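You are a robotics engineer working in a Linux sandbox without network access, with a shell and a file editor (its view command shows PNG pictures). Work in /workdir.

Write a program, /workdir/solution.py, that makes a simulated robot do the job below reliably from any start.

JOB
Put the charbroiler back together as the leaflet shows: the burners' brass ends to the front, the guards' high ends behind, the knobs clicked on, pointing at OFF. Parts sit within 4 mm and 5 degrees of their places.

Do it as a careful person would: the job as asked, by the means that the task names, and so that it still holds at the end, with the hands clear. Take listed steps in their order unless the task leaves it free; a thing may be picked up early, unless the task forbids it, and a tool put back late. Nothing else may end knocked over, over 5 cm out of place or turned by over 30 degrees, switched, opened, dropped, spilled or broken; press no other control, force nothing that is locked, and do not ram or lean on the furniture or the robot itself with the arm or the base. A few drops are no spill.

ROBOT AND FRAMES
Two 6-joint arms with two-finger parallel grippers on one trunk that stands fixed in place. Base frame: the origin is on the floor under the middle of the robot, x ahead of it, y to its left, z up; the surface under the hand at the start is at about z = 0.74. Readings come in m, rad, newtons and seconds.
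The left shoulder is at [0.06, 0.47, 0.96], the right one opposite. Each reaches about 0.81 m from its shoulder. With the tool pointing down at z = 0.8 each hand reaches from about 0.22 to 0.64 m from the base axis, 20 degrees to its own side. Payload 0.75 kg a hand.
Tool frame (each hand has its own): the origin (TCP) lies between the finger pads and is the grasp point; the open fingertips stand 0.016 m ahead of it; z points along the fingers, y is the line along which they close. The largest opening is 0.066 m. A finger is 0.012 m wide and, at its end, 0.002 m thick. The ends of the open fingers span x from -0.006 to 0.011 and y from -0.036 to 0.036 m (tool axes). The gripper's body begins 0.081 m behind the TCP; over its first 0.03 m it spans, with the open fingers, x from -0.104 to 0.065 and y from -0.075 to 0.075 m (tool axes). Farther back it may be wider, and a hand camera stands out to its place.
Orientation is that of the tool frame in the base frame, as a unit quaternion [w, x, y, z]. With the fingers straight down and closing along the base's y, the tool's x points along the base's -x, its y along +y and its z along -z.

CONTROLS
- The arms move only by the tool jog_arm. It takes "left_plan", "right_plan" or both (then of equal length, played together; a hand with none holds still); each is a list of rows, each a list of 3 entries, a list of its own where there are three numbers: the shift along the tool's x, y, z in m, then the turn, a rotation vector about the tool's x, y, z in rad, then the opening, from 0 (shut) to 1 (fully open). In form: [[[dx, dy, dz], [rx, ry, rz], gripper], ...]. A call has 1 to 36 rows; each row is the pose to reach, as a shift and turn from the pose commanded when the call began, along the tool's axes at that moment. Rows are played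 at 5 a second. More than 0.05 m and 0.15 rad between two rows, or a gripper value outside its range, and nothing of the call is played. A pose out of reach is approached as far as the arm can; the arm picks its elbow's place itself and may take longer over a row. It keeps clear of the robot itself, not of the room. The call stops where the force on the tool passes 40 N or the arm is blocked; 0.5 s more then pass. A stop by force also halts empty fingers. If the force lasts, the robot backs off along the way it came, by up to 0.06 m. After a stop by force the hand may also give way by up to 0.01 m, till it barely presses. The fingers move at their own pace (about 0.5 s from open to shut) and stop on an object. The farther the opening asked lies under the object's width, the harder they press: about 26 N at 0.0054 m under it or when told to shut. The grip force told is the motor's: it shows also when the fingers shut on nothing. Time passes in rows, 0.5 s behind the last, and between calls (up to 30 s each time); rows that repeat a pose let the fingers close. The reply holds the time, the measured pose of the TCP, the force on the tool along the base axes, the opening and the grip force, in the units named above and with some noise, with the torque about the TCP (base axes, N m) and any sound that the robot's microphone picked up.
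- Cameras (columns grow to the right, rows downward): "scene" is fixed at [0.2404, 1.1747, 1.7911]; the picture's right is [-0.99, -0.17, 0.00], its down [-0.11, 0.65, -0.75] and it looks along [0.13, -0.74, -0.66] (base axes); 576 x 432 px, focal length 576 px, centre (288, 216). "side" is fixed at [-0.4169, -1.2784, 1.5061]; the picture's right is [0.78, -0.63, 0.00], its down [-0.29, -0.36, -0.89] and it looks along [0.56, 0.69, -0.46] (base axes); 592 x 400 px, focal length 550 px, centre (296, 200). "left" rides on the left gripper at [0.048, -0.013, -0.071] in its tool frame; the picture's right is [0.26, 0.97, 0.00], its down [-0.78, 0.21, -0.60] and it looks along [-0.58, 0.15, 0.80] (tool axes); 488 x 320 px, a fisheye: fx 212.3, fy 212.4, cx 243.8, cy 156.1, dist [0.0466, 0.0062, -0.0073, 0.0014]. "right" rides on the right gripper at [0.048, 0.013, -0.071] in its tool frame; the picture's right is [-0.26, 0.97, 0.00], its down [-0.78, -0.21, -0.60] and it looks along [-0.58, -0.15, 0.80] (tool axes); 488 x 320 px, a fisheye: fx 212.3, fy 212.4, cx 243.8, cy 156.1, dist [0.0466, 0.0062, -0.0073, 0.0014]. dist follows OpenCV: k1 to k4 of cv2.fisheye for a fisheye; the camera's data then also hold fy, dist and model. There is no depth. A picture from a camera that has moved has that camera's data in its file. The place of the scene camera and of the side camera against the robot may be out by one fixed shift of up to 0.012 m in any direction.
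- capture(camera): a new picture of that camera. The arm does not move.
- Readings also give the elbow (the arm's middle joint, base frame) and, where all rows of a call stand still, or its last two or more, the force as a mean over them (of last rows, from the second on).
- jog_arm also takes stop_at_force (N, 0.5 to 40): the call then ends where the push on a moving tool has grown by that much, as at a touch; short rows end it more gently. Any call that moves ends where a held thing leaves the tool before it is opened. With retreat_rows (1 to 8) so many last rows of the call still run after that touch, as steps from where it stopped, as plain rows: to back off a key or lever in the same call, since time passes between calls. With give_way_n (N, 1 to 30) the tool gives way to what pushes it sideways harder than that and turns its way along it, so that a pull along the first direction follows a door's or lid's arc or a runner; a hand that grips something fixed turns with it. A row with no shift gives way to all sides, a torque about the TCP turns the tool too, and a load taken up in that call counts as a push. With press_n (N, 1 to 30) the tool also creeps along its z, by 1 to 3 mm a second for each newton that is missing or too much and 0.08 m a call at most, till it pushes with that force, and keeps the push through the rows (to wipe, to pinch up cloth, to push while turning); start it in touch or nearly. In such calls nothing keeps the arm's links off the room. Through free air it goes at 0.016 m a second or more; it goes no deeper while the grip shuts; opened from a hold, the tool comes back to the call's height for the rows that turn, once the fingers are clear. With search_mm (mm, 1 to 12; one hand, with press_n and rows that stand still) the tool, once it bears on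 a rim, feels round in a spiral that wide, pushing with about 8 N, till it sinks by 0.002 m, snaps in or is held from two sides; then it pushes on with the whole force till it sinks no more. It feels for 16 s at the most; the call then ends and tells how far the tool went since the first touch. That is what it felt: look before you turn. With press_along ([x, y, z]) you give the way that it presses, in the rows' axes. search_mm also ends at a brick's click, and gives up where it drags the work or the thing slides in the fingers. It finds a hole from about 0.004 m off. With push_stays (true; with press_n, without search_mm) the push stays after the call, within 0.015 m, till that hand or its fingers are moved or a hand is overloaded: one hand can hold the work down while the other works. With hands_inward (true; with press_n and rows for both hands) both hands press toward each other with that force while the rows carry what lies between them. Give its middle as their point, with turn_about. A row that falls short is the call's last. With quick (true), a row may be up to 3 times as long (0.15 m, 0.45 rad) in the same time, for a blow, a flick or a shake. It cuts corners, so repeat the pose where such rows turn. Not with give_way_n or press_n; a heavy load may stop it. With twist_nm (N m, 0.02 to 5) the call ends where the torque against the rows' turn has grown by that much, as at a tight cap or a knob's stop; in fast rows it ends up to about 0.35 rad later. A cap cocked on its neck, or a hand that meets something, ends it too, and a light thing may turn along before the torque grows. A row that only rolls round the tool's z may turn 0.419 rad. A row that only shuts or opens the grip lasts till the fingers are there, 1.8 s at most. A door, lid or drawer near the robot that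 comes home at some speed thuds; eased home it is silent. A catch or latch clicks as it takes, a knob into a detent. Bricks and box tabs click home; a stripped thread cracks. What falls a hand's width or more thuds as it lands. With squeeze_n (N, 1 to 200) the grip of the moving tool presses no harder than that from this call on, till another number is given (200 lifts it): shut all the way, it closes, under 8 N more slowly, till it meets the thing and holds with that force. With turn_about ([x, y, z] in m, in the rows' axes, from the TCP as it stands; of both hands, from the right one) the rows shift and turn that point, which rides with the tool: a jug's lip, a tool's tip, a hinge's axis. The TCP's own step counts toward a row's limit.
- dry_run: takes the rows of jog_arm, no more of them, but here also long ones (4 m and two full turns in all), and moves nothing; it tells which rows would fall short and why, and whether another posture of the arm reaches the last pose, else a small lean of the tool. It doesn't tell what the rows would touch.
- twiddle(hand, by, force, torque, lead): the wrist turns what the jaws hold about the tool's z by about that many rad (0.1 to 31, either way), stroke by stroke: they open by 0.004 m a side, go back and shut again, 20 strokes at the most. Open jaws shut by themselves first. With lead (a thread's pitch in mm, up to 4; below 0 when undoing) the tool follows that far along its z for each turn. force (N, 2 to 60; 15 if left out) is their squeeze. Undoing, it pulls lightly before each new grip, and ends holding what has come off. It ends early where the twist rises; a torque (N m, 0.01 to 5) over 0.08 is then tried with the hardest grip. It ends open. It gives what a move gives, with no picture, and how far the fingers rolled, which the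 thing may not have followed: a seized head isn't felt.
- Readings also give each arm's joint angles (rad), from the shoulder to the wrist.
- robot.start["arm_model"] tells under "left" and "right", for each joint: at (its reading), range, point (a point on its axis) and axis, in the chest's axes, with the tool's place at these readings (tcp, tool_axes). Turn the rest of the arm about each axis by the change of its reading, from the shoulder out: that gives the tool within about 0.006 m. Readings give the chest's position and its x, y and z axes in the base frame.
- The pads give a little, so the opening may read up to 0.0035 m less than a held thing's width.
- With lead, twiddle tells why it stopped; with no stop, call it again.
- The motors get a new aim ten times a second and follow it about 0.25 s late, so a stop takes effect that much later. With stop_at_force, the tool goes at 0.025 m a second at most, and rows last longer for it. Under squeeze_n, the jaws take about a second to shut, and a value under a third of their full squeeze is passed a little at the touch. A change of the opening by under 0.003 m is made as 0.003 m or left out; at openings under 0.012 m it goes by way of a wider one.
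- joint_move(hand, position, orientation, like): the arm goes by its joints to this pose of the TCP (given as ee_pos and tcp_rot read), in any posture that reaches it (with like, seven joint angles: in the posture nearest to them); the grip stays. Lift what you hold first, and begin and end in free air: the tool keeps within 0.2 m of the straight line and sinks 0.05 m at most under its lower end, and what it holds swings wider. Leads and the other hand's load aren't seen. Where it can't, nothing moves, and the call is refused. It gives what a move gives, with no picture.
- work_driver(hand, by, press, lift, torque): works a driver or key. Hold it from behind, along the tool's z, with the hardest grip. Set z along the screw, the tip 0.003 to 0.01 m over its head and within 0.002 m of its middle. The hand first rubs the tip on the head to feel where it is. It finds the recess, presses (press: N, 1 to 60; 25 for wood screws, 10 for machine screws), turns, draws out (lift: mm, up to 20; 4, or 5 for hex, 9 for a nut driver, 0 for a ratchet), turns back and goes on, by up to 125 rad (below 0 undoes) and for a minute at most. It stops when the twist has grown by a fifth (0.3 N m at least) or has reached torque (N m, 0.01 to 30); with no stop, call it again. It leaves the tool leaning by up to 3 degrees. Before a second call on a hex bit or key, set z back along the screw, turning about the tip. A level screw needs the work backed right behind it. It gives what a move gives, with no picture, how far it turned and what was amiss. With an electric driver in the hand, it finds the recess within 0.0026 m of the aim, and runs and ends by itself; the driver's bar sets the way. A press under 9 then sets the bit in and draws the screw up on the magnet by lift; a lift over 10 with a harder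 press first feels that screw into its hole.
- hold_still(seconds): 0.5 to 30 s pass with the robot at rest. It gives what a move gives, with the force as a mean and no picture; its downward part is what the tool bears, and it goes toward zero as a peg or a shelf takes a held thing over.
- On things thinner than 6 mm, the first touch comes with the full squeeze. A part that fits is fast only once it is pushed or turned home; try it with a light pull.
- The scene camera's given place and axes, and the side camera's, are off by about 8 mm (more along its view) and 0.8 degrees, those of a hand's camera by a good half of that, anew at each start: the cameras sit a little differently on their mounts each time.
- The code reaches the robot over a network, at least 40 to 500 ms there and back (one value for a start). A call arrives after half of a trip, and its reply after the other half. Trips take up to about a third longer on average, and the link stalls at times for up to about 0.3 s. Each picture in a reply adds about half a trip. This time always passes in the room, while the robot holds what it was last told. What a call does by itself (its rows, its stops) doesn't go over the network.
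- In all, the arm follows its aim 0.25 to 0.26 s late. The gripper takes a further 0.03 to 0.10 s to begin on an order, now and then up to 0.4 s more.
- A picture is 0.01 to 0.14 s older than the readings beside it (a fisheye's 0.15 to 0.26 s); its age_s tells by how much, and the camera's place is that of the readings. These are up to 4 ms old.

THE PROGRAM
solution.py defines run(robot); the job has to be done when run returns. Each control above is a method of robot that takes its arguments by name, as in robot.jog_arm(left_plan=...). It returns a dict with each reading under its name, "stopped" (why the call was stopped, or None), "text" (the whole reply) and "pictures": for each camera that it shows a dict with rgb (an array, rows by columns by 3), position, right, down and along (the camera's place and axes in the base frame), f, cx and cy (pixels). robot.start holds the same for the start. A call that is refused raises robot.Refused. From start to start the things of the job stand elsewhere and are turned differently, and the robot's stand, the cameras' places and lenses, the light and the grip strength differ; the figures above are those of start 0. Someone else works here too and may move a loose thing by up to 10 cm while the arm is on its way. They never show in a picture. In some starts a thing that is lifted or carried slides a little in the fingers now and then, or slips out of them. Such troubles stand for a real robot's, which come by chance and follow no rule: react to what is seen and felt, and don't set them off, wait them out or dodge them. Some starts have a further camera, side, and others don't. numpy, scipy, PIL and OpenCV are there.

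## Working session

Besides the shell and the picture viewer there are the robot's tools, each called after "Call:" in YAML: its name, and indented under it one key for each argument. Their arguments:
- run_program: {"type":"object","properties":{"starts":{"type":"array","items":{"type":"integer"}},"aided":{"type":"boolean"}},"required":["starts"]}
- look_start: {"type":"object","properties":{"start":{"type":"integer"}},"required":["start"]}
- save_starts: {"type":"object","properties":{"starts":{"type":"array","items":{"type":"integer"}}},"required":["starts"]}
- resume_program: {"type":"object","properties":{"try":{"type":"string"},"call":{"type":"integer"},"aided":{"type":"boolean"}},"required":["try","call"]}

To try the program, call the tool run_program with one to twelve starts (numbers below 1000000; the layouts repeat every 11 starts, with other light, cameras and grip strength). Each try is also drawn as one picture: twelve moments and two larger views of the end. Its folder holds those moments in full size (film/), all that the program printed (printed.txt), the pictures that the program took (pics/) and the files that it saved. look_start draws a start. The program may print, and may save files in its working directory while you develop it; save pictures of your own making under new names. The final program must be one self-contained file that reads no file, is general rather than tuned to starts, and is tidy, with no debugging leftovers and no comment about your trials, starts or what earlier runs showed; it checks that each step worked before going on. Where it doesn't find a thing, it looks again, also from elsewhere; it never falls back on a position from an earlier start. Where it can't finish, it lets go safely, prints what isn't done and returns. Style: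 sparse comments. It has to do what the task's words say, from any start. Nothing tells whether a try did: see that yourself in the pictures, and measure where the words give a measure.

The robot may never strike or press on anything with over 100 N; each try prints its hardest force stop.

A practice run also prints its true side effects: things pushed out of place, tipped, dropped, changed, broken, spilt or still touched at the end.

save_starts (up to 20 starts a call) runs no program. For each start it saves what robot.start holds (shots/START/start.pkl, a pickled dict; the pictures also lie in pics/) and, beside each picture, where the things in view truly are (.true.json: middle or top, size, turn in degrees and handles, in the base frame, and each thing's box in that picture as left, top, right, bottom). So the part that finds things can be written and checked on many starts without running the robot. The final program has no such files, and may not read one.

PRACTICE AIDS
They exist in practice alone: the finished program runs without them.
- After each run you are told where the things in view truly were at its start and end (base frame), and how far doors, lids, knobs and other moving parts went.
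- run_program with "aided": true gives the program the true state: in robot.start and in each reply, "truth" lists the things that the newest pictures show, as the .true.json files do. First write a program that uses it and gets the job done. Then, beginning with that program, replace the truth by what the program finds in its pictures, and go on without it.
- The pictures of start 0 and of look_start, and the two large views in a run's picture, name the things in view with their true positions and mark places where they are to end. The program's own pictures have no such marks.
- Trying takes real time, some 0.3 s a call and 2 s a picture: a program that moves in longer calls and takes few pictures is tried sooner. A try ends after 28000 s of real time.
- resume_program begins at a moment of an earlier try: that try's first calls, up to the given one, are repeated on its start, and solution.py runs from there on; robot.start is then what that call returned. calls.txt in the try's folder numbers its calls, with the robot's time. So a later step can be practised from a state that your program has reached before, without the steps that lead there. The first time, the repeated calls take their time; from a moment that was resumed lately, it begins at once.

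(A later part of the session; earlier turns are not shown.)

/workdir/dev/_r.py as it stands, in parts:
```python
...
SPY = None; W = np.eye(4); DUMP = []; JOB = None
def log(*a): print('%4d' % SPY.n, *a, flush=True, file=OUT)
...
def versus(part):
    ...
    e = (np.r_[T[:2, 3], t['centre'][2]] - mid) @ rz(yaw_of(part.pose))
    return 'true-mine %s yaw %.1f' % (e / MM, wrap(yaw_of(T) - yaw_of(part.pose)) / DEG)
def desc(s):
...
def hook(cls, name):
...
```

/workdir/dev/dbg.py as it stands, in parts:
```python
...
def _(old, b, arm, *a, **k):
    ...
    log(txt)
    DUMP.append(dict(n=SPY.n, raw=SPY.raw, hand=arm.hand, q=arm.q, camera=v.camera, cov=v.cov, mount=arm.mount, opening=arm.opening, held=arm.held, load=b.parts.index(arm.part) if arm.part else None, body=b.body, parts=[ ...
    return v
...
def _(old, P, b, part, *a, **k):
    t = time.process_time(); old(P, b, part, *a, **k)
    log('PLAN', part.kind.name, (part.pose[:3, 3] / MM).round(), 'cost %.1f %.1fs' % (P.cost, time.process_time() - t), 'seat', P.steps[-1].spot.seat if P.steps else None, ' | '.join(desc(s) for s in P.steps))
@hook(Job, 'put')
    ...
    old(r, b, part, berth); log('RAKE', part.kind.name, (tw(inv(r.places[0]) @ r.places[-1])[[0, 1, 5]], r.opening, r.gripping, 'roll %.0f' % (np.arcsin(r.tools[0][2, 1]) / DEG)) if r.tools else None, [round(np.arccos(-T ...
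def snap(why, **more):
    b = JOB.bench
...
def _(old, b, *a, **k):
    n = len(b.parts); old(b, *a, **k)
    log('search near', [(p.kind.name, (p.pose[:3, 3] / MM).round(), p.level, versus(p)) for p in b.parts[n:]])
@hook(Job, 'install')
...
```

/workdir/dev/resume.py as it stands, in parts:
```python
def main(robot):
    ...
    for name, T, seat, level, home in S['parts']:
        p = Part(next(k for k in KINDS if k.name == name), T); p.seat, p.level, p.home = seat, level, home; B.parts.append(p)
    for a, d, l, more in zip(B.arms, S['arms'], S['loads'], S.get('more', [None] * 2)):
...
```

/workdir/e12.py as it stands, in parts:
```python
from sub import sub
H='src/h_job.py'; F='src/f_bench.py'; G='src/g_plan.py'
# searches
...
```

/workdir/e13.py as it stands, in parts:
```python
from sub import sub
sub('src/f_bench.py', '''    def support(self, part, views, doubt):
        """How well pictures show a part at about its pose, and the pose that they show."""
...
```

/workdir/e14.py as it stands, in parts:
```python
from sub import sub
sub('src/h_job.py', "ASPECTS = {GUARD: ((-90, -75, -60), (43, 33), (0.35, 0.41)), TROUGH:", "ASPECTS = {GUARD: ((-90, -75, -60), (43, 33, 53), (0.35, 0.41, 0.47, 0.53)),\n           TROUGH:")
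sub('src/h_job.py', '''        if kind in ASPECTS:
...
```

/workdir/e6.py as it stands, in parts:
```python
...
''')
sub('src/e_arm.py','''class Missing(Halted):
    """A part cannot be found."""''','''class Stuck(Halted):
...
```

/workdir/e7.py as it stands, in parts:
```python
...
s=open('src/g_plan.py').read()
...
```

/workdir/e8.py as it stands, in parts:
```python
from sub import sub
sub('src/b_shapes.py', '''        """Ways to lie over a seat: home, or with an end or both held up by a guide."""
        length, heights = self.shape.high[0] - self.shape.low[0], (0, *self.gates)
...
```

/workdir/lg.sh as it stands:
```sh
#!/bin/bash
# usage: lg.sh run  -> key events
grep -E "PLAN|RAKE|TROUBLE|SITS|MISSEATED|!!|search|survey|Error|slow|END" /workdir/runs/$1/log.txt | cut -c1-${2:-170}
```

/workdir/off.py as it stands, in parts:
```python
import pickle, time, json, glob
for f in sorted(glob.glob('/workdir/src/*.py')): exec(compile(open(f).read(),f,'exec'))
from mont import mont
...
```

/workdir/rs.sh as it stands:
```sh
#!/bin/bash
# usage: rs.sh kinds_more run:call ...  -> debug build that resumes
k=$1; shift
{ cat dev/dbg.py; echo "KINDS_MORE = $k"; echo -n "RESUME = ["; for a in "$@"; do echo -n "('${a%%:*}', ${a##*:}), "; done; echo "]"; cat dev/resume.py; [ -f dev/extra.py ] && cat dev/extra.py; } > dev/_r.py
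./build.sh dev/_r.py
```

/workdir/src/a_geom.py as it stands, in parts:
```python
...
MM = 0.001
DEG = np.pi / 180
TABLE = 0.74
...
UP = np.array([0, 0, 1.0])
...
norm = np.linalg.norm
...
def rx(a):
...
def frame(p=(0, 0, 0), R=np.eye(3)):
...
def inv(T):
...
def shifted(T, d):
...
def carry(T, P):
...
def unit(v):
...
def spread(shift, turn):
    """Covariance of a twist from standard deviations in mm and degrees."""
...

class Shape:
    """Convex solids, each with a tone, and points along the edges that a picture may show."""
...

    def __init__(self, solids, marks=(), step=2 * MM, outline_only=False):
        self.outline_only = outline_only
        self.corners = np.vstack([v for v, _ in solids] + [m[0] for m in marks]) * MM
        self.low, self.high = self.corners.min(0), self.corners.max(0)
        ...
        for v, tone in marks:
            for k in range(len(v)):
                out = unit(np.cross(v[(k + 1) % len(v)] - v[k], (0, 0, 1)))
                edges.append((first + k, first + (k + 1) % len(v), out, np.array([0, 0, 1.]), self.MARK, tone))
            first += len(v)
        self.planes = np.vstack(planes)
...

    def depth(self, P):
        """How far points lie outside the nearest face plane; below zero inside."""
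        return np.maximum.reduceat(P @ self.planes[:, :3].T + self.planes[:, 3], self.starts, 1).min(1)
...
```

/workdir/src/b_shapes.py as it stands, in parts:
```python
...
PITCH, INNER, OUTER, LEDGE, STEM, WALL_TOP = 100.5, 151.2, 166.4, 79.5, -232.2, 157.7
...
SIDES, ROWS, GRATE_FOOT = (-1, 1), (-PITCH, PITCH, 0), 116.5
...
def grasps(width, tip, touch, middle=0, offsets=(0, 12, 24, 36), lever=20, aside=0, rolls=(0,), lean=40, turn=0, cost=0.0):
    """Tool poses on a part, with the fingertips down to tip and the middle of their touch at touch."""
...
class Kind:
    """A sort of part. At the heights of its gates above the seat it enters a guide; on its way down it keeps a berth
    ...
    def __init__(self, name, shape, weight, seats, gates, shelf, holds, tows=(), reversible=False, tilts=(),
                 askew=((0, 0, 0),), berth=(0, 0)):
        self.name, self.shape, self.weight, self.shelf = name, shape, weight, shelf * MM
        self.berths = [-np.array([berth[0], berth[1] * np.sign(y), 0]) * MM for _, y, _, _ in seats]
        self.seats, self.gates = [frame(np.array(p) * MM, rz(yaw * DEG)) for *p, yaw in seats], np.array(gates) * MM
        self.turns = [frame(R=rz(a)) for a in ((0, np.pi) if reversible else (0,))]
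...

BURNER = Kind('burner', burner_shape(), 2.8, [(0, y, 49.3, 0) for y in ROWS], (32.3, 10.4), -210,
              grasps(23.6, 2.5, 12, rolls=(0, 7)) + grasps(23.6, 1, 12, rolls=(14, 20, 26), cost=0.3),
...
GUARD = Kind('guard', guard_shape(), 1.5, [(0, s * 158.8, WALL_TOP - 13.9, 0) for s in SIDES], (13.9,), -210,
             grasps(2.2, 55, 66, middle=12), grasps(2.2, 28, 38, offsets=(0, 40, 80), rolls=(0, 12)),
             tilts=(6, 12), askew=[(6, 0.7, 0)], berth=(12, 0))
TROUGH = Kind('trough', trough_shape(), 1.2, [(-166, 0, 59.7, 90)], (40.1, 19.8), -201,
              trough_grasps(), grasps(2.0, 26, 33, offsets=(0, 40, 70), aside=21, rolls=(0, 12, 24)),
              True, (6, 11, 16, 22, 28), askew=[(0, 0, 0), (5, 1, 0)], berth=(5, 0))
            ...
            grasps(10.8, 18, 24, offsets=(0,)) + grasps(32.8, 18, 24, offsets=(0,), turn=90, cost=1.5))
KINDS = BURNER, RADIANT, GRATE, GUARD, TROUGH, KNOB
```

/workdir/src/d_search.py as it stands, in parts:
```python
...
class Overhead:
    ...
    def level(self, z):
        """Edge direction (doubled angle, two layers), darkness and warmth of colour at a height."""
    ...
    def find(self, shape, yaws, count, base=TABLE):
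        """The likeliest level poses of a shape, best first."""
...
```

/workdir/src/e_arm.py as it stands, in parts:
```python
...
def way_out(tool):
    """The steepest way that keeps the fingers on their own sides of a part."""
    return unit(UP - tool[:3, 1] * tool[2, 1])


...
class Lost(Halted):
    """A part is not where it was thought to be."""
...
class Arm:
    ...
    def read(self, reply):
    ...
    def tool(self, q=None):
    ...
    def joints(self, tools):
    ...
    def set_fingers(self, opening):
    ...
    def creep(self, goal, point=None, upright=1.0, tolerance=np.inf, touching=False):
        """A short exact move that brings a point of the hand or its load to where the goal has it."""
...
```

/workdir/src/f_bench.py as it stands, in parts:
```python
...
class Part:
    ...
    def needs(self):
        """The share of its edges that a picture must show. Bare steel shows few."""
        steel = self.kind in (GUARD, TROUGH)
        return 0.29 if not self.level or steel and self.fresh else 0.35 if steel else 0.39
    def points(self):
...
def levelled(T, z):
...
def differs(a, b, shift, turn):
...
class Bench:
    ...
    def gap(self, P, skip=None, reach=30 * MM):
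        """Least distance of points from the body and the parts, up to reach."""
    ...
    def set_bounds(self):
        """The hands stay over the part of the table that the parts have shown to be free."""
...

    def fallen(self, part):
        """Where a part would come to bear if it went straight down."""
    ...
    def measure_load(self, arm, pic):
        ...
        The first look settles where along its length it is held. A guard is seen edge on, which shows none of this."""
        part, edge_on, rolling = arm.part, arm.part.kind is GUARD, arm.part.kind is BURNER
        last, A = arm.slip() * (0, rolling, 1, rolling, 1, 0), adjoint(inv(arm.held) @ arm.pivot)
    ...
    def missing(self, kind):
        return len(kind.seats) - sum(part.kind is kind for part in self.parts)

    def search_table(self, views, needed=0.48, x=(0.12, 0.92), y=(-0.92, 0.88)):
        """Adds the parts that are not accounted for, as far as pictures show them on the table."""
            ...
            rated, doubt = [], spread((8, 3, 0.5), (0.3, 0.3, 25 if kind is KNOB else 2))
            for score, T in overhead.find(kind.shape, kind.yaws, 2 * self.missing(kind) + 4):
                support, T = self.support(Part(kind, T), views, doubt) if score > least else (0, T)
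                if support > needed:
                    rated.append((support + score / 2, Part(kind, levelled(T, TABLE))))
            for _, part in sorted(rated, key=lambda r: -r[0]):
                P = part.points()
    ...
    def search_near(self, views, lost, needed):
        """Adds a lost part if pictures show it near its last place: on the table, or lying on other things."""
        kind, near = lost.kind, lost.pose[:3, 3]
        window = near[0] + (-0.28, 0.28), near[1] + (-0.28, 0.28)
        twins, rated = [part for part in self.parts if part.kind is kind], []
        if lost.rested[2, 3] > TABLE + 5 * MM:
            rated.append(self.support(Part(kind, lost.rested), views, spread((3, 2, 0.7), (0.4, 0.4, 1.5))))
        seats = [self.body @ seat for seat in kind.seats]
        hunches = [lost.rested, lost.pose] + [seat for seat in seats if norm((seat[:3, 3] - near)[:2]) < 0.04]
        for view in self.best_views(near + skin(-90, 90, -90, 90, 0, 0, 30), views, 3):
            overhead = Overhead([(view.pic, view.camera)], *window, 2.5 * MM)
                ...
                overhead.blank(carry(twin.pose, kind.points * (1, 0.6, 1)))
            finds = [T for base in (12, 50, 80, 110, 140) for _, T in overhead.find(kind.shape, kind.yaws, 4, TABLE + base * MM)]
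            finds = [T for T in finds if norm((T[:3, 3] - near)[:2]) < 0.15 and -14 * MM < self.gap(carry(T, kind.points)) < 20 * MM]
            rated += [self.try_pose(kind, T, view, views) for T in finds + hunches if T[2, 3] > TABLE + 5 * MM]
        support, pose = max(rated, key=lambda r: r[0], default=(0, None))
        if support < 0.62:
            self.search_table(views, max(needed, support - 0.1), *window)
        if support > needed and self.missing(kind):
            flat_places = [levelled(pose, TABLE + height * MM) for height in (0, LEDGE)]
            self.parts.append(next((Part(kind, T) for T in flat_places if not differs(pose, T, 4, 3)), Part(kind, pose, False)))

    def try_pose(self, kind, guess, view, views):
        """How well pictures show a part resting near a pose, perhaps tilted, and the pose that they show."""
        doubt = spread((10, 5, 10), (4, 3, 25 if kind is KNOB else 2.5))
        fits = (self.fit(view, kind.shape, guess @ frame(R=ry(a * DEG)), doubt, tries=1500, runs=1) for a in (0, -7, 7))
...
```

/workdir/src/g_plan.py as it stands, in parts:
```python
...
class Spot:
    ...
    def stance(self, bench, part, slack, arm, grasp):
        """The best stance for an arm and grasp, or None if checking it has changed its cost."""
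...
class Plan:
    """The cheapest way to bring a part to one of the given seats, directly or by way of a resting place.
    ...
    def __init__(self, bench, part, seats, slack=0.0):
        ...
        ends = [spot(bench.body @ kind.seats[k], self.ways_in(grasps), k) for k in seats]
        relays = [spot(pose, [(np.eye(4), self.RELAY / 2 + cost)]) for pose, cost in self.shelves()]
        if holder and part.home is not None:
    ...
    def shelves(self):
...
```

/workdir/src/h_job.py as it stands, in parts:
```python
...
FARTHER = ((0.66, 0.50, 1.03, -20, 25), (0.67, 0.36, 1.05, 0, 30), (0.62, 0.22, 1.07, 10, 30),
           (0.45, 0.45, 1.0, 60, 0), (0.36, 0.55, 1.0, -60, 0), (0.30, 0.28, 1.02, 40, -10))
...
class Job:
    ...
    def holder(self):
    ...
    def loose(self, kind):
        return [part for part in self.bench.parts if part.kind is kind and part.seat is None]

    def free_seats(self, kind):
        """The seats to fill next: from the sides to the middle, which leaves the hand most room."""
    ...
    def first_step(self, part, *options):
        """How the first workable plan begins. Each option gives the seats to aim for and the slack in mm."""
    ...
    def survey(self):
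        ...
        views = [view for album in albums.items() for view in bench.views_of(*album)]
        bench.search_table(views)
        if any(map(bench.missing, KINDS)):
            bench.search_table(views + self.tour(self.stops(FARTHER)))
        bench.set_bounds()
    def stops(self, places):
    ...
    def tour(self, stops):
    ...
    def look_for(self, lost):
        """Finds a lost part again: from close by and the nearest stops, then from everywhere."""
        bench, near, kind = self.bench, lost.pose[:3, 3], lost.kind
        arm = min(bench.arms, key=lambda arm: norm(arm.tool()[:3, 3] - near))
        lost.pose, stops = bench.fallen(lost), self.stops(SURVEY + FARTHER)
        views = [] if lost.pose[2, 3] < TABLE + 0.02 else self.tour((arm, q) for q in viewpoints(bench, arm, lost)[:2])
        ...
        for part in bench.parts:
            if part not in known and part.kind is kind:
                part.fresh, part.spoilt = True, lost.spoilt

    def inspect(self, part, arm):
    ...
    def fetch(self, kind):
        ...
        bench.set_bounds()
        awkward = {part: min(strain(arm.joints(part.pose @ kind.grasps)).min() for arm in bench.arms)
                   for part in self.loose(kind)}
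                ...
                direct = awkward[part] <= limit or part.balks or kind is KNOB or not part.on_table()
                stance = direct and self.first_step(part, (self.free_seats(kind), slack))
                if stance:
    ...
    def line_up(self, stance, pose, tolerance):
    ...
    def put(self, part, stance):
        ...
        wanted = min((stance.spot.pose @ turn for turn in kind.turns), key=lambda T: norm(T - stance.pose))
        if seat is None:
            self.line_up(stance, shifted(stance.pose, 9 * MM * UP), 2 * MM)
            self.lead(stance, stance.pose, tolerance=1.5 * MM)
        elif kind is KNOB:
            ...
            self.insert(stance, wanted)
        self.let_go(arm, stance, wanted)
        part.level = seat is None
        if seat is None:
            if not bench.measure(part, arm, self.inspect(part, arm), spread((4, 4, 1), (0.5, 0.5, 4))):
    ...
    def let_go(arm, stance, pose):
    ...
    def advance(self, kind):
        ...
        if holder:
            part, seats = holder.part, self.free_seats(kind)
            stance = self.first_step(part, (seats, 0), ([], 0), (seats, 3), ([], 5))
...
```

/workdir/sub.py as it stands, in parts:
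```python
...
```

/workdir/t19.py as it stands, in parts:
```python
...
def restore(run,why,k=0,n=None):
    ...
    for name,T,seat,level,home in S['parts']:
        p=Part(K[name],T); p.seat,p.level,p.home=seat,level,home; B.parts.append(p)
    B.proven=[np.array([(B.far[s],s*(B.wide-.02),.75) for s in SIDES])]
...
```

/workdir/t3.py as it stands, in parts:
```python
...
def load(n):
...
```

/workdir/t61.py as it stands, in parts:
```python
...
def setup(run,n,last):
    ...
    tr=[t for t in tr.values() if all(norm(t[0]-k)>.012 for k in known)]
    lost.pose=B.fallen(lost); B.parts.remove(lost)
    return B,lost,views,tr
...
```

```bash
cd /workdir && rm -rf src_bak044 && cp -r src src_bak044 && cat > e15.py <<'EOF'
from sub import sub
import glob
B=[f for f in glob.glob('src/*.py') if 'class Shape:' in open(f).read()][0]
sub(B, "        self.outline_only = outline_only\n", "        self.solids, self.marks, self.outline_only = solids, marks, outline_only\n")
sub(B, '''            for k in range(len(v)):
                out = unit(np.cross(v[(k + 1) % len(v)] - v[k], (0, 0, 1)))
                edges.append((first + k, first + (k + 1) % len(v), out, np.array([0, 0, 1.]), self.MARK, tone))
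''', '''            up = unit(np.cross(v[1] - v[0], v[2] - v[1]))
            for k in range(len(v)):
                out = unit(np.cross(v[(k + 1) % len(v)] - v[k], up))
                edges.append((first + k, first + (k + 1) % len(v), out, up, self.MARK, tone))
''')
sub(B, '''    def depth(self, P):
''', '''    def moved(self, T):
        return Shape(*([(carry(T, v * MM) / MM, tone) for v, tone in items] for items in (self.solids, self.marks)))

    def depth(self, P):
''')
S='src/b_shapes.py'
sub(S, "        self.name, self.shape, self.weight, self.shelf = name, shape, weight, shelf * MM\n",
       "        self.name, self.shape, self.weight, self.shelf = name, shape, weight, shelf * MM\n        self.upright, self.fallen = self, []\n")
sub(S, '''BURNER = Kind(''', '''class Fallen(Kind):
    """A part on its side is a kind of its own, whose seats are places where it can be stood up again."""

    def __init__(self, upright, roll, stands, holds, leans):
        corners = upright.shape.corners @ rx(roll * DEG).T
        self.fall = frame((0, -(corners[:, 1].min() + corners[:, 1].max()) / 2, -corners[:, 2].min()), rx(roll * DEG))
        holds = [(self.fall @ pose, width, cost) for pose, width, cost in holds]
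        super().__init__(upright.name, upright.shape.moved(self.fall), upright.weight, stands, (26,), upright.shelf / MM,
                         holds, holds, askew=[(lean, 0, z) for lean in leans for z in (0, 3)])
        self.upright, self.turns = upright, [inv(self.fall)]


def fallen_guard(side):
    """It is taken across the upper leg of its foot, and stood on the grates with the hand nearly level."""
    foot = frame((0, 0, 7.7 * MM), rx(-side * 90 * DEG))
    holds = [(foot @ pose, width, cost) for pose, width, cost in grasps(15.4, 3.5, 8, middle=12, offsets=(0, 12), lean=32)]
    return Fallen(GUARD, side * 99.3, [(x, 0, 139, side * 90) for x in (-90, -45)], holds, (7, 11, 14))


BURNER = Kind(''')
sub(S, "KINDS = BURNER,", "GUARD.fallen = [fallen_guard(side) for side in SIDES]\nKINDS = BURNER,")
F='src/f_bench.py'
sub(F, "steel = self.kind in (GUARD, TROUGH)", "steel = self.kind.upright in (GUARD, TROUGH)")
sub(F, "arm.part, arm.part.kind is GUARD, arm.part.kind is BURNER", "arm.part, arm.part.kind.upright is GUARD, arm.part.kind is BURNER")
sub(F, "sum(part.kind is kind for part in self.parts)", "sum(part.kind.upright is kind for part in self.parts)")
sub(F, "def search_table(self, views, needed=0.48, x=(0.12, 0.92), y=(-0.92, 0.88)):", "def search_table(self, views, needed=0.48, x=(0.12, 0.92), y=(-0.92, 0.88), fallen=True):")
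sub(F, '''            for score, T in overhead.find(kind.shape, kind.yaws, 2 * self.missing(kind) + 4):
                support, T = self.support(Part(kind, T), views, doubt) if score > least else (0, T)
                if support > needed:
                    rated.append((support + score / 2, Part(kind, levelled(T, TABLE))))
''', '''            for guise in [kind] + kind.fallen * fallen:
                for score, T in overhead.find(guise.shape, guise.yaws, 2 * self.missing(kind) + 4):
                    support, T = self.support(Part(guise, T), views, doubt) if score > least else (0, T)
                    if support > needed:
                        rated.append((support + score / 2, Part(guise, levelled(T, TABLE))))
''')
sub(F, '''        kind, near = lost.kind, lost.pose[:3, 3]
        window = near[0] + (-0.28, 0.28), near[1] + (-0.28, 0.28)
        twins, rated = [part for part in self.parts if part.kind is kind], []
        if lost.rested[2, 3] > TABLE + 5 * MM:
            rated.append(self.support(Part(kind, lost.rested), views, spread((3, 2, 0.7), (0.4, 0.4, 1.5))))
        seats = [self.body @ seat for seat in kind.seats]
        hunches = [lost.rested, lost.pose] + [seat for seat in seats if norm((seat[:3, 3] - near)[:2]) < 0.04]
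''', '''        kind, near = lost.kind.upright, lost.pose[:3, 3]
        window = near[0] + (-0.28, 0.28), near[1] + (-0.28, 0.28)
        twins, rated = [part for part in self.parts if part.kind is kind], []
        if lost.rested[2, 3] > TABLE + 5 * MM:
            rated.append((*self.support(Part(lost.kind, lost.rested), views, spread((3, 2, 0.7), (0.4, 0.4, 1.5))), lost.kind))
        hunches = [Part(kind, self.body @ seat) for seat in kind.seats if norm(((self.body @ seat)[:3, 3] - near)[:2]) < 0.04]
        hunches += [Part(lost.kind, lost.rested), lost]
''')
sub(F, '''            finds = [T for base in (12, 50, 80, 110, 140) for _, T in overhead.find(kind.shape, kind.yaws, 4, TABLE + base * MM)]
            finds = [T for T in finds if norm((T[:3, 3] - near)[:2]) < 0.15 and -14 * MM < self.gap(carry(T, kind.points)) < 20 * MM]
            rated += [self.try_pose(kind, T, view, views) for T in finds + hunches if T[2, 3] > TABLE + 5 * MM]
        support, pose = max(rated, key=lambda r: r[0], default=(0, None))
        if support < 0.62:
            self.search_table(views, max(needed, support - 0.1), *window)
        if support > needed and self.missing(kind):
            flat_places = [levelled(pose, TABLE + height * MM) for height in (0, LEDGE)]
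            self.parts.append(next((Part(kind, T) for T in flat_places if not differs(pose, T, 4, 3)), Part(kind, pose, False)))

    def try_pose(self, kind, guess, view, views):
        """How well pictures show a part resting near a pose, perhaps tilted, and the pose that they show."""
''', '''            finds = [Part(guise, T) for guise in [kind] + kind.fallen for base in (12, 50, 80, 110, 140)
                     for _, T in overhead.find(guise.shape, guise.yaws, 4, TABLE + base * MM)]
            finds = [p for p in finds if norm((p.pose[:3, 3] - near)[:2]) < 0.15 and -14 * MM < self.gap(p.points()) < 20 * MM]
            rated += [(*self.try_pose(p.kind, p.pose, view, views), p.kind) for p in finds + hunches if p.pose[2, 3] > TABLE + 5 * MM]
        support, pose, guise = max(rated, key=lambda r: r[0], default=(0, None, None))
        if support < 0.62:
            self.search_table(views, max(needed, support - 0.1), *window)
        if support > needed and self.missing(kind):
            flat_places = [levelled(pose, TABLE + height * MM) for height in (0, LEDGE)]
            self.parts.append(next((Part(guise, T) for T in flat_places if not differs(pose, T, 4, 3)), Part(guise, pose, False)))

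    def try_pose(self, kind, guess, view, views):
        """How well pictures show a part resting near a pose, perhaps tilted, and the pose that they show."""
''')
J='src/h_job.py'
sub(J, "if part.kind is kind and part.seat is None]", "if part.kind.upright is kind and part.seat is None]")
sub(J, "        bench.search_table(views)\n", "        bench.search_table(views, fallen=False)\n")
sub(J, "bench.search_table(views + self.tour(self.stops(FARTHER)))", "bench.search_table(views + self.tour(self.stops(FARTHER)), fallen=False)")
sub(J, "bench, near, kind = self.bench, lost.pose[:3, 3], lost.kind\n", "bench, near, kind = self.bench, lost.pose[:3, 3], lost.kind.upright\n")
sub(J, '''            if part not in known and part.kind is kind:
                part.fresh, part.spoilt = True, lost.spoilt
''', '''            if part not in known and part.kind.upright is kind:
                part.fresh, part.spoilt = True, lost.spoilt * (part.kind is lost.kind)
''')
sub(J, "arm.joints(part.pose @ kind.grasps)", "arm.joints(part.pose @ part.kind.grasps)")
sub(J, "self.first_step(part, (self.free_seats(kind), slack))", "self.first_step(part, (self.free_seats(part.kind), slack))")
sub(J, "part, seats = holder.part, self.free_seats(kind)", "part, seats = holder.part, self.free_seats(holder.part.kind)")
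sub(J, '''        if seat is None:
            self.line_up(stance, shifted(stance.pose, 9 * MM * UP), 2 * MM)
''', '''        if seat is None or kind.upright is not kind:
            self.line_up(stance, shifted(stance.pose, 9 * MM * UP), 2 * MM)
''')
sub(J, '''        self.let_go(arm, stance, wanted)
        part.level = seat is None
''', '''        if seat is not None and kind.upright is not kind:
            part.kind, part.spoilt, wanted, seat = kind.upright, [], wanted @ kind.fall, None
        self.let_go(arm, stance, wanted)
        part.level = seat is None
''')
EOF
python3 e15.py && grep -n "parts=\[(p.kind.name" dev/dbg.py | cut -c1-60 && sed -i 's/parts=\[(p.kind.name, p.pose/parts=[(gname(p.kind), p.pose/; s/^def snap(why/def gname(k): return k.name + ("" if k.upright is k else str(k.upright.fallen.index(k)))\nGUISES = {gname(g): g for k in KINDS for g in [k] + k.fallen}\ndef snap(why/' dev/dbg.py && sed -i 's/Part(next(k for k in KINDS if k.name == name), T)/Part(GUISES[name], T)/' dev/resume.py && sed -i "s/log('search near', \[(p.kind.name,/log('search near', [(gname(p.kind),/; s/log('PLAN', part.kind.name/log('PLAN', gname(part.kind)/" dev/dbg.py && ./build.sh dev/dbg.py && cat off.py | head -5 && grep -n "^K=\|K *=" t3.py t15.py | head -3; cat > t65.py <<'EOF'
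exec(open('t19.py').read().split("if __name__=='__main__':")[0])
np.set_printoptions(precision=2,suppress=True,linewidth=200)
def desc(s):
    G=s.grasp; t=s.pose@G
    return '%s dir%s q%s op%.1f h%.0f'%(s.arm.hand[0],t[:3,2],s.arm.joints(t),(s.opening-s.width)/2/MM,s.hover/MM)
print([(len(k.grasps),len(k.tows),k.shape.low/MM,k.shape.high/MM) for k in GUARD.fallen])
for run in sys.argv[1:]:
    D=pickle.load(open('runs/%s/snaps.pkl'%run,'rb'))
    n=[s['n'] for s in D['snaps'] if s['why']=='advance' and sum(p[2] is not None for p in s['parts'])==11][0]
    for side in (0,1):
        B,S=restore(run,'advance',0,n); B.set_bounds()
        g=min([p for p in B.parts if p.kind is GUARD],key=lambda p:-p.pose[1,3]); g.kind=GUARD.fallen[side]; g.pose=shifted(g.pose,(0,.035,0))
        t=time.time(); P=Plan(B,g,[0,1]); print(run,n,side,B.body[:2,3],g.pose[:2,3],'%.1f %.1fs'%(P.cost,time.time()-t),[s.spot.seat for s in P.steps],*[desc(s) for s in P.steps])
EOF
OMP_NUM_THREADS=1 python3 t65.py 044_start77 044_start79 044_start82 044_start84 044_start85
```

```text
70:    DUMP.append(dict(n=SPY.n, raw=SPY.raw, hand=arm.hand,
109:    SNAPS.append(dict(n=SPY.n, why=why, body=b.body, far
2490 solution.py
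import pickle, time, json, glob
for f in sorted(glob.glob('/workdir/src/*.py')): exec(compile(open(f).read(),f,'exec'))
from mont import mont
np.set_printoptions(precision=3, suppress=True, linewidth=170)
def draw(pic,items,s=2,gamma=.6):
t3.py:3:K={k.name:k for k in KINDS}
t15.py:3:K={k.name:k for k in KINDS}
[(54, 54, array([-133.5 ,  -41.62,    0.  ]), array([133.5 ,  41.62,  26.21])), (54, 54, array([-133.5 ,  -41.62,    0.  ]), array([133.5 ,  41.62,  26.21]))]
044_start77 702 0 [ 0.53 -0.12] [0.56 0.55] 4.3 0.8s [None, 0] l dir[-0.14  0.28 -0.95] q[ 0.12  0.91  1.13  0.26  1.26 -2.61] op7.0 h50 l dir[ 0.95 -0.27 -0.18] q[-1.26  1.08  0.89  1.56  0.99 -0.41] op2.5 h19
044_start77 702 1 [ 0.53 -0.12] [0.56 0.55] 2.3 0.9s [None, 0] l dir[ 0.14 -0.28 -0.95] q[ 0.29  0.67  1.61 -0.49  0.86 -2.03] op7.0 h50 l dir[ 0.95 -0.27 -0.18] q[-1.24  0.96  1.13  1.66  0.98  2.57] op2.5 h19
044_start79 685 0 [ 0.57 -0.02] [0.47 0.67] 2.4 1.0s [None, 0] l dir[-0.06  0.15 -0.99] q[ 0.41  0.62  1.68  0.29  0.83 -0.13] op7.0 h50 l dir[ 0.98  0.   -0.19] q[-1.2   0.96  1.13  1.64  1.11  2.61] op2.5 h19
044_start79 685 1 [ 0.57 -0.02] [0.47 0.67] 3.2 1.3s [None, 0] l dir[ 0.19 -0.1  -0.98] q[ 0.43  0.55  1.82 -0.21  0.66  0.23] op7.0 h50 l dir[ 0.96 -0.14 -0.24] q[-1.16  0.81  1.39  1.76  0.95 -0.69] op2.5 h8
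044_start82 724 0 [0.52 0.03] [0.44 0.7 ] 2.7 3.4s [None, 0] l dir[-0.3  -0.1  -0.95] q[0.47 0.78 1.39 0.03 1.27 0.64] op7.0 h50 l dir[ 0.95  0.27 -0.18] q[-1.27  0.95  1.14  1.4   1.44 -0.46] op2.5 h19
044_start82 724 1 [0.52 0.03] [0.44 0.7 ] 2.0 2.4s [None, 0] l dir[-0.24  0.2  -0.95] q[0.46 0.78 1.4  0.32 1.1  0.44] op7.0 h50 l dir[ 0.94 -0.28 -0.18] q[-1.15  0.6   1.9   2.05  0.99  2.08] op3.5 h19
044_start84 759 0 [ 0.57 -0.12] [0.46 0.49] 5.4 2.3s [None, None, None, 0] l dir[-0.51 -0.2  -0.84] q[ 0.06  0.94  1.16 -0.15  1.61 -0.  ] op7.0 h50 l dir[ 0.14 -0.53 -0.84] q[-0.99  0.87  1.01 -0.26  0.72 -2.41] op7.0 h50 r dir[ 0.16 -0.27 -0.95] q[ 0.95  0.7   1.25 -0.26  1.34 -0.54] op7.0 h50 r dir[ 0.94  0.28 -0.18] q[ 0.9   0.51  2.11 -2.34  0.97 -1.91] op3.5 h19
044_start84 759 1 [ 0.57 -0.12] [0.46 0.49] 2.6 0.3s [None, 0] l dir[-0.42  0.1  -0.9 ] q[ 0.06  0.83  1.34  0.15  1.42 -0.17] op7.0 h50 l dir[ 0.9  -0.4  -0.17] q[-1.14  0.96  1.15  1.93  0.75  2.42] op2.5 h19
044_start85 700 0 [0.56 0.03] [0.54 0.67] 2.2 2.2s [None, 0] l dir[-0.21 -0.03 -0.98] q[0.33 0.91 1.1  0.05 1.31 1.01] op7.0 h50 l dir[ 0.97  0.13 -0.19] q[-1.18  0.91  1.22  1.55  1.22 -0.53] op2.5 h7
044_start85 700 1 [0.56 0.03] [0.54 0.67] 2.3 2.7s [None, 0] l dir[-0.    0.21 -0.98] q[0.32 0.89 1.14 0.25 1.03 0.88] op7.0 h50 l dir[ 0.97 -0.15 -0.19] q[-1.1   0.69  1.69  1.91  0.98  2.25] op2.5 h7
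```

```bash
cd /workdir && sed -i 's/stands, (26,), upright/stands, (55,), upright/' src/b_shapes.py && sed -i 's/def fallen(self, part)/def settled(self, part)/' src/f_bench.py && sed -i 's/bench\.fallen(/bench.settled(/' src/h_job.py && sed -i 's/B.fallen(lost)/B.settled(lost)/' t61.py && python3 - <<'EOF'
from sub import sub
sub('src/g_plan.py', "for pose, cost in self.shelves()]", "for pose, cost in self.shelves() if kind.upright is kind]")
sub('t19.py', "Part(K[name],T)", "Part(K[name] if name in K else K[name[:-1]].fallen[int(name[-1])],T)")
EOF
OMP_NUM_THREADS=1 python3 t65.py 044_start77 044_start84 | cut -c1-250
cat > dev/extra.py <<'EOF'

DROPPED = []
@hook(Job, 'take')
def _(old, job, part, stance):
    old(job, part, stance)
    arm = stance.arm
    if arm.part and not DROPPED and part.kind is GUARD:
        DROPPED.append(1)
        side = 1 if SPY.start['time_s'] * 10 % 2 < 1 else -1
        side = DROP_SIDE.get(round(job.bench.body[1, 3] / .05), side)
        pose = shifted(part.rested, 14 * MM * UP) @ frame(R=rx(side * 27 * DEG))
        arm.creep(pose @ inv(arm.held)); arm.set_fingers(0.05)
        log('DROPPED', side)
        raise Lost(part, 'slipped out of the fingers')
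DROP_SIDE = {}
EOF
./rs.sh 1 044_start84:759 044_start82:724 044_start79:685
```

```text
[(54, 54, array([-133.5 ,  -41.62,    0.  ]), array([133.5 ,  41.62,  26.21])), (54, 54, array([-133.5 ,  -41.62,    0.  ]), array([133.5 ,  41.62,  26.21]))]
044_start77 702 0 [ 0.53 -0.12] [0.56 0.55] 4.3 0.6s [None, 0] l dir[-0.14  0.28 -0.95] q[ 0.12  0.91  1.13  0.26  1.26 -2.61] op7.0 h50 l dir[ 0.95 -0.27 -0.18] q[-1.26  1.08  0.89  1.56  0.99 -0.41] op2.5 h24
044_start77 702 1 [ 0.53 -0.12] [0.56 0.55] 2.3 0.8s [None, 0] l dir[ 0.14 -0.28 -0.95] q[ 0.29  0.67  1.61 -0.49  0.86 -2.03] op7.0 h50 l dir[ 0.95 -0.27 -0.18] q[-1.24  0.96  1.13  1.66  0.98  2.57] op2.5 h24
044_start84 759 0 [ 0.57 -0.12] [0.46 0.49] 9.0 0.1s [None, 0] l dir[ 0.29 -0.12 -0.95] q[ 0.05  0.45  2.04 -0.36  0.39  0.21] op7.0 h50 l dir[ 0.95 -0.27 -0.18] q[-1.2   1.19  0.67  1.57  0.9  -0.31] op2.5 h24
044_start84 759 1 [ 0.57 -0.12] [0.46 0.49] 2.6 0.3s [None, 0] l dir[-0.42  0.1  -0.9 ] q[ 0.06  0.83  1.34  0.15  1.42 -0.17] op7.0 h50 l dir[ 0.9  -0.4  -0.17] q[-1.14  0.96  1.15  1.93  0.75  2.42] op2.5 h24
2531 solution.py
```

Call:
resume_program:
  try: "044_start84"
  call: 759
  aided: true

```text
start 84: the program ran to its end; ended at 2540 s after 362 calls; force stops 0; side effects: none; picture: runs/045_start84/film.png
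truly, at the start (base frame, m): tube burner middle [0.243, 0.202, 0.752], turned -1.0 degrees; flame radiant middle [0.525, 0.209, 0.753], turned 3.0 degrees; tube burner middle [0.397, 0.243, 0.752], turned 0.0 degrees; flame radiant middle [0.611, 0.183, 0.753], turned 5.0 degrees; tube burner middle [0.448, 0.224, 0.752], turned -5.0 degrees; flame radiant middle [0.702, 0.22, 0.753], turned -1.0 degrees; cast iron grate middle [0.33, -0.451, 0.752], turned 11.0 degrees; cast iron grate middle [0.432, -0.432, 0.752], turned 2.0 degrees; cast iron grate middle [0.514, -0.468, 0.752], turned -2.0 degrees; cast iron grate middle [0.62, -0.445, 0.752], turned -4.0 degrees; cast iron grate middle [0.769, -0.457, 0.752], turned -9.0 degrees; splash guard middle [0.568, 0.373, 0.781], turned -84.0 degrees; splash guard middle [0.467, 0.457, 0.781], turned -85.0 degrees; grease trough middle [0.588, -0.708, 0.76], turned -94.0 degrees; gas knob middle [0.283, -0.617, 0.755], turned 109.0 degrees; gas knob middle [0.423, -0.627, 0.755], turned -123.0 degrees
truly, at the end (base frame, m): tube burner middle [0.571, -0.119, 0.802], turned -90.0 degrees; flame radiant middle [0.571, -0.22, 0.835], turned -90.0 degrees; tube burner middle [0.57, -0.219, 0.802], turned -90.0 degrees; flame radiant middle [0.57, -0.021, 0.835], turned -90.0 degrees; tube burner middle [0.569, -0.021, 0.802], turned -90.0 degrees; flame radiant middle [0.569, -0.12, 0.835], turned -90.0 degrees; cast iron grate middle [0.571, -0.241, 0.868], turned -90.0 degrees; cast iron grate middle [0.57, 0.0, 0.868], turned -90.0 degrees; cast iron grate middle [0.571, -0.18, 0.868], turned 90.0 degrees; cast iron grate middle [0.569, -0.059, 0.868], turned -90.0 degrees; cast iron grate middle [0.571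, -0.12, 0.868], turned -90.0 degrees; splash guard middle [0.571, 0.039, 0.927], turned -90.0 degrees; splash guard middle [0.571, -0.279, 0.927], turned -90.0 degrees; grease trough middle [0.588, -0.708, 0.76], turned -94.0 degrees; gas knob middle [0.283, -0.617, 0.755], turned 109.0 degrees; gas knob middle [0.423, -0.627, 0.755], turned -123.0 degrees
a guard slipped out of the fingers
a guard is not where it was set down
a guard is not where it was set down
a guard is not where it was set down
a guard is not where it was set down
a guard is not where it was set down
seated 335200 calls 362 sim 2540 cpu 553
```

```bash
cd /workdir && ./lg.sh 045_start84 210 | head -40; grep -n "DROPPED" runs/045_start84/log.txt; awk '$1>=40 && $1<=80' runs/045_start84/log.txt | sed -E 's/ +/ /g; s/dtool \[[^]]*\] ?//; s/true-mine/T/' | cut -c1-170
```

```text
   0 PLAN guard [462. 460. 740.] cost 4.0 0.2s seat 0 l p32 r0 o9 w2 t0 z0 op7.0 h50 | l p32 r0 o9 w2 t0 z0 op7.0 h50 | r p-16 r0 o14 w2 t0 z0 op7.0 h50 | r p-16 r0 o14 w2 t6 z1 op7.0 h39
  17 TROUBLE a guard slipped out of the fingers
  29 search near [('guard1', array([469., 411., 744.]), False, 'true-mine [ -0.6 -11.6  -2. ] yaw -0.2')]
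  29 PLAN guard1 [469. 411. 744.] cost 2.6 0.2s seat 0 l p24 r9 o13 w15 t0 z0 op7.0 h50 | l p24 r9 o13 w15 t-88 z45 op2.5 h24
  42 PLAN guard1 [467. 410. 795.] cost 2.8 0.1s seat 0 l p24 r9 o12 w15 t-88 z45 op2.5 h24
  54 TROUBLE a guard is not where it was set down
  73 search near [('guard1', array([ 537., -111.,  883.]), False, 'true-mine [-0.7  4.5 -7.6] yaw 179.5')]
  73 PLAN guard1 [ 537. -111.  883.] cost 4.6 1.0s seat 0 r p-24 r9 o11 w15 t0 z0 op7.0 h50 | r p-24 r9 o11 w15 t-85 z44 op2.5 h25
  85 PLAN guard1 [ 539. -110.  935.] cost 3.1 0.2s seat 0 r p-23 r9 o11 w15 t-85 z44 op2.5 h25
  97 TROUBLE a guard is not where it was set down
 115 search near [('guard1', array([ 535., -118.,  883.]), False, 'true-mine [-1.7  5.1 -7.8] yaw -179.8')]
 115 PLAN guard1 [ 535. -118.  883.] cost 4.0 0.7s seat 0 r p-24 r9 o11 w15 t0 z0 op7.0 h50 | r p-24 r9 o11 w15 t-85 z44 op2.5 h25
 127 PLAN guard1 [ 534. -119.  940.] cost 2.8 0.2s seat 0 r p-24 r9 o12 w15 t-88 z45 op2.5 h24
 139 TROUBLE a guard is not where it was set down
 157 search near [('guard1', array([ 534., -118.,  883.]), False, 'true-mine [-1.2  4.4 -7.8] yaw -179.6')]
 157 PLAN guard1 [ 534. -118.  883.] cost 4.1 0.8s seat 0 r p-24 r9 o11 w15 t-0 z0 op7.0 h50 | r p-24 r9 o11 w15 t-85 z44 op2.5 h25
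 169 PLAN guard1 [ 536. -119.  933.] cost 3.2 0.1s seat 0 r p-24 r9 o12 w15 t-85 z44 op2.5 h25
 183 TROUBLE a guard is not where it was set down
 201 search near [('guard1', array([ 534., -118.,  883.]), False, 'true-mine [-1.7  4.4 -7.9] yaw -179.9')]
 201 PLAN guard1 [ 534. -118.  883.] cost 4.0 0.8s seat 0 r p-24 r9 o11 w15 t0 z0 op7.0 h50 | r p-24 r9 o11 w15 t-85 z44 op2.5 h25
 214 PLAN guard1 [ 535. -117.  934.] cost 3.3 0.2s seat 0 r p-24 r9 o11 w15 t-85 z44 op2.5 h25
 226 TROUBLE a guard is not where it was set down
 244 search near [('guard1', array([ 537., -116.,  883.]), False, 'true-mine [-1.5  4.9 -7.7] yaw -179.9')]
 244 PLAN guard1 [ 537. -116.  883.] cost 4.4 0.8s seat 0 r p-24 r9 o11 w15 t0 z0 op7.0 h50 | r p-24 r9 o11 w15 t-85 z44 op2.5 h25
 257 PLAN guard1 [ 538. -114.  932.] cost 3.0 0.2s seat 0 r p-23 r9 o11 w15 t-85 z44 op3.5 h25
 269 PLAN guard [ 483. -116.  879.] cost 0.8 0.1s seat 0 r p-16 r0 o14 w2 t-6 z0 op7.0 h50 | r p-16 r0 o14 w2 t6 z1 op7.0 h39
 288 PLAN guard [ 488. -116.  928.] cost 0.4 0.1s seat 0 r p-16 r-0 o14 w2 t6 z1 op7.0 h39
 317 SITS guard [ 0.9 -1.5  0.   0.   0.  -0.2] true-mine [1.  0.3 2.1] yaw 0.2
 317 PLAN guard [565. 376. 740.] cost 4.8 0.1s seat 1 l p40 r0 o4 w2 t12 z1 op7.0 h50 | l p40 r0 o4 w2 t-6 z1 op7.0 h39
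 331 PLAN guard [564. 387. 791.] cost 2.3 0.1s seat 1 l p40 r0 o5 w2 t-6 z1 op7.0 h39
 362 SITS guard [ 2.5  0.7  0.   0.   0.  -0.5] true-mine [-0.9 -1.4  2.1] yaw 0.5
 362 END sim 2540 s cpu 553 s
16:  17 DROPPED 1
 40 creep err [ 1.8 0.8 -0.2] [ 0.6 -0.1 -0.2]
 41 creep err [-0. 0.3 -0.3] [ 0.6 -0.2 -0.1]
 42 look body n0 s0.00 | load s0.43/1 d[ 0. -0. 0.1 0. 0. -0. ] T [ 9.7 1.6 -7. ] yaw 124.4
 42 PLAN guard1 [467. 410. 795.] cost 2.8 0.1s seat 0 l p24 r9 o12 w15 t-88 z45 op2.5 h24
 45 look body n259 s0.65 | load s0.44/1 d[ 0. 0.2 0.1 0. 0.1 -0.1] | x-2.0 y-1.8,-2.2 z20.1,19.4 T [ 4. -19.1 -0.8] yaw 0.1
 46 creep err [-0.3 -0.7 -3.8] [ 0.1 0.8 -0.6]
 47 look body n244 s0.61 | load s0.44/1 d[-0. -0. 0.1 -0. 0.1 0. ] | x-1.0 y2.1,-1.6 z4.5,4.5 T [ 4. -19.3 -0.6] yaw 0.8
 49 creep err [-0.4 0.7 -0.5] [ 0.2 0.8 -0.3]
 51 creep err [ 0.9 -0.1 -0.2] [ 0.3 -0.7 -0. ]
 52 creep err [ 0.7 0.1 -1.7] [-0. -0.1 -0. ]
 54 look body n572 s0.72 
 54 measure guard False n271 s0.31 d [0. 0. 0. 0. 0. 0.] true: none near
 54 TROUBLE a guard is not where it was set down
 55 creep err [-0.1 0.7 0.2] [ 0.2 -0.2 0. ]
 58 look body n844 s0.73 
 60 look body n706 s0.67 
 63 look body n757 s0.63 
 67 look body n1155 s0.64 
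 69 look body n1040 s0.57 
 71 look body n891 s0.59 
 73 look body n891 s0.61 
 73 search near [('guard1', array([ 537., -111., 883.]), False, 'T [-0.7 4.5 -7.6] yaw 179.5')]
 73 PLAN guard1 [ 537. -111. 883.] cost 4.6 1.0s seat 0 r p-24 r9 o11 w15 t0 z0 op7.0 h50 | r p-24 r9 o11 w15 t-85 z44 op2.5 h25
 76 look body n382 s0.53 
 76 measure guard True n334 s0.78 d [ 0.1 -1.2 -0.9 0. -0.1 -0. ] T [-0.7 5.7 -6.7] yaw 179.5
 77 creep err [-1. -1.5 -1.7] [-0.2 -0.5 0.9]
 78 look body n346 s0.52 
 78 measure guard True n350 s0.63 d [ 0.6 0.3 -0.2 0.2 -0.1 -0. ] T [-1.3 5.4 -6.5] yaw 179.5
 80 creep err [-0.1 -0.8 1.6] [-0.1 0.5 0. ]
```

```bash
cd /workdir && python3 - <<'EOF'
from sub import sub
sub('src/b_shapes.py', "askew=[(lean, 0, z) for lean in leans for z in (0, 3)])", "askew=[(lean, 0, -1) for lean in leans])")
sub('src/b_shapes.py', "for x in (-90, -45)], holds, (7, 11, 14))", "for x in (-103, -60)], holds, (8, 11, 14))")
sub('src/e_arm.py', '''    """The steepest way that keeps the fingers on their own sides of a part."""
    return unit(UP - tool[:3, 1] * tool[2, 1])
''', '''    """The steepest way that keeps the fingers on their own sides of a part; level, if one finger is under it."""
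    return unit(UP - tool[:3, 1] * tool[2, 1] if abs(tool[2, 1]) < 0.9 else tool[:3, 2] * (-1, -1, 0))
''')
EOF
OMP_NUM_THREADS=1 python3 t65.py 044_start77 044_start84 044_start79 044_start85| cut -c1-250 | sed -E 's/ l dir[^l]*op7.0 h50//'; sed -i 's/^DROP_SIDE = {}/DROP_SIDE = {-2: -1}/' dev/extra.py; ./rs.sh 1 044_start84:759 044_start82:724 044_start79:685
```

```text
[(54, 54, array([-133.5 ,  -41.62,    0.  ]), array([133.5 ,  41.62,  26.21])), (54, 54, array([-133.5 ,  -41.62,    0.  ]), array([133.5 ,  41.62,  26.21]))]
044_start77 702 0 [ 0.53 -0.12] [0.56 0.55] 3.6 0.4s [None, 0] l dir[ 0.93 -0.27 -0.23] q[-1.27  1.    1.02  1.53  0.98 -0.46] op3.5 h29
044_start77 702 1 [ 0.53 -0.12] [0.56 0.55] 3.0 0.9s [None, 0] l dir[ 0.9  -0.4  -0.17] q[-1.24  0.94  1.2   1.79  0.88 -0.69] op2.5 h28
044_start84 759 0 [ 0.57 -0.12] [0.46 0.49] 5.8 0.1s [None, 0] l dir[ 0.93 -0.27 -0.23] q[-1.21  1.09  0.85  1.57  0.89 -0.39] op3.5 h29
044_start84 759 1 [ 0.57 -0.12] [0.46 0.49] 3.6 0.6s [None, 0] l dir[ 0.89 -0.4  -0.22] q[-1.15  0.9   1.25  1.91  0.74  2.38] op3.5 h29
044_start79 685 0 [ 0.57 -0.02] [0.47 0.67] 2.6 0.7s [None, 0] l dir[ 0.94 -0.27 -0.18] q[-1.15  0.77  1.53  2.01  0.9   2.23] op2.5 h28
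044_start79 685 1 [ 0.57 -0.02] [0.47 0.67] 2.9 0.7s [None, 0] l dir[ 0.96 -0.14 -0.24] q[-1.19  0.83  1.35  1.73  0.98 -0.67] op5.0 h29
044_start85 700 0 [0.56 0.03] [0.54 0.67] 2.9 2.6s [None, 0] l dir[ 0.96 -0.15 -0.24] q[-1.14  0.7   1.63  1.81  0.96 -0.81] op3.5 h29
044_start85 700 1 [0.56 0.03] [0.54 0.67] 2.9 2.5s [None, 0] l dir[ 0.96 -0.15 -0.24] q[-1.14  0.7   1.63  1.81  0.96 -0.81] op3.5 h29
2531 solution.py
```

Call:
resume_program:
  try: "044_start84"
  call: 759
  aided: true

```text
start 84: the program ran to its end; ended at 1991 s after 171 calls; force stops 0; side effects: none; picture: runs/046_start84/film.png
truly, at the start (base frame, m): tube burner middle [0.243, 0.202, 0.752], turned -1.0 degrees; flame radiant middle [0.525, 0.209, 0.753], turned 3.0 degrees; tube burner middle [0.397, 0.243, 0.752], turned 0.0 degrees; flame radiant middle [0.611, 0.183, 0.753], turned 5.0 degrees; tube burner middle [0.448, 0.224, 0.752], turned -5.0 degrees; flame radiant middle [0.702, 0.22, 0.753], turned -1.0 degrees; cast iron grate middle [0.33, -0.451, 0.752], turned 11.0 degrees; cast iron grate middle [0.432, -0.432, 0.752], turned 2.0 degrees; cast iron grate middle [0.514, -0.468, 0.752], turned -2.0 degrees; cast iron grate middle [0.62, -0.445, 0.752], turned -4.0 degrees; cast iron grate middle [0.769, -0.457, 0.752], turned -9.0 degrees; splash guard middle [0.568, 0.373, 0.781], turned -84.0 degrees; splash guard middle [0.467, 0.457, 0.781], turned -85.0 degrees; grease trough middle [0.588, -0.708, 0.76], turned -94.0 degrees; gas knob middle [0.283, -0.617, 0.755], turned 109.0 degrees; gas knob middle [0.423, -0.627, 0.755], turned -123.0 degrees
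truly, at the end (base frame, m): tube burner middle [0.57, -0.219, 0.802], turned -90.0 degrees; flame radiant middle [0.57, -0.021, 0.835], turned -90.0 degrees; flame radiant middle [0.569, -0.12, 0.835], turned -90.0 degrees; cast iron grate middle [0.571, -0.241, 0.868], turned -90.0 degrees; cast iron grate middle [0.57, 0.0, 0.868], turned -90.0 degrees; cast iron grate middle [0.571, -0.18, 0.868], turned 90.0 degrees; cast iron grate middle [0.569, -0.059, 0.868], turned -90.0 degrees; cast iron grate middle [0.571, -0.12, 0.868], turned -90.0 degrees; splash guard middle [0.571, 0.039, 0.927], turned -90.0 degrees; splash guard middle [0.571, -0.279, 0.927], turned -90.0 degrees; grease trough middle [0.588, -0.708, 0.76], turned -94.0 degrees; gas knob middle [0.283, -0.617, 0.755], turned 109.0 degrees; gas knob middle [0.423, -0.627, 0.755], turned -123.0 degrees; gas knob middle [0.515, -0.673, 0.755], turned -75.0 degrees; charbroiler middle [0.508, -0.12, 0.855], turned -90.0 degrees
a guard slipped out of the fingers
seated 335200 calls 171 sim 1991 cpu 75
```

Call:
resume_program:
  try: "044_start82"
  call: 724
  aided: true

```text
start 82: the program ran to its end; ended at 2273 s after 233 calls; force stops 0; side effects: none; picture: runs/047_start82/film.png
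truly, at the start (base frame, m): tube burner middle [0.264, 0.413, 0.752], turned 11.0 degrees; flame radiant middle [0.47, 0.36, 0.753], turned 0.0 degrees; tube burner middle [0.337, 0.391, 0.752], turned -1.0 degrees; flame radiant middle [0.563, 0.355, 0.753], turned -1.0 degrees; tube burner middle [0.39, 0.332, 0.752], turned 7.0 degrees; flame radiant middle [0.658, 0.344, 0.753], turned -2.0 degrees; cast iron grate middle [0.257, -0.324, 0.752], turned -14.0 degrees; cast iron grate middle [0.378, -0.315, 0.752], turned 4.0 degrees; cast iron grate middle [0.474, -0.302, 0.752], turned -1.0 degrees; cast iron grate middle [0.555, -0.303, 0.752], turned 3.0 degrees; cast iron grate middle [0.697, -0.304, 0.752], turned 21.0 degrees; splash guard middle [0.457, 0.551, 0.781], turned -103.0 degrees; splash guard middle [0.439, 0.67, 0.781], turned -100.0 degrees; grease trough middle [0.698, -0.546, 0.76], turned 89.0 degrees; gas knob middle [0.334, -0.548, 0.755], turned -69.0 degrees; gas knob middle [0.397, -0.505, 0.755], turned -80.0 degrees
truly, at the end (base frame, m): tube burner middle [0.519, -0.069, 0.802], turned -90.0 degrees; flame radiant middle [0.52, 0.129, 0.835], turned -90.0 degrees; tube burner middle [0.519, 0.028, 0.802], turned -90.0 degrees; flame radiant middle [0.52, -0.069, 0.835], turned -90.0 degrees; tube burner middle [0.519, 0.129, 0.802], turned -90.0 degrees; flame radiant middle [0.519, 0.03, 0.835], turned 90.0 degrees; cast iron grate middle [0.521, -0.09, 0.868], turned 90.0 degrees; cast iron grate middle [0.52, 0.15, 0.868], turned -90.0 degrees; cast iron grate middle [0.521, -0.029, 0.868], turned -90.0 degrees; cast iron grate middle [0.521, 0.092, 0.868], turned 90.0 degrees; cast iron grate middle [0.52, 0.03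, 0.868], turned 90.0 degrees; splash guard middle [0.521, 0.189, 0.927], turned -90.0 degrees; splash guard middle [0.519, -0.129, 0.927], turned -90.0 degrees; grease trough middle [0.698, -0.546, 0.76], turned 89.0 degrees; gas knob middle [0.334, -0.548, 0.755], turned -69.0 degrees; gas knob middle [0.397, -0.505, 0.755], turned -80.0 degrees
a guard slipped out of the fingers
a guard does not hang right in the fingers
a guard slipped out of the fingers
seated 335200 calls 233 sim 2273 cpu 171
```

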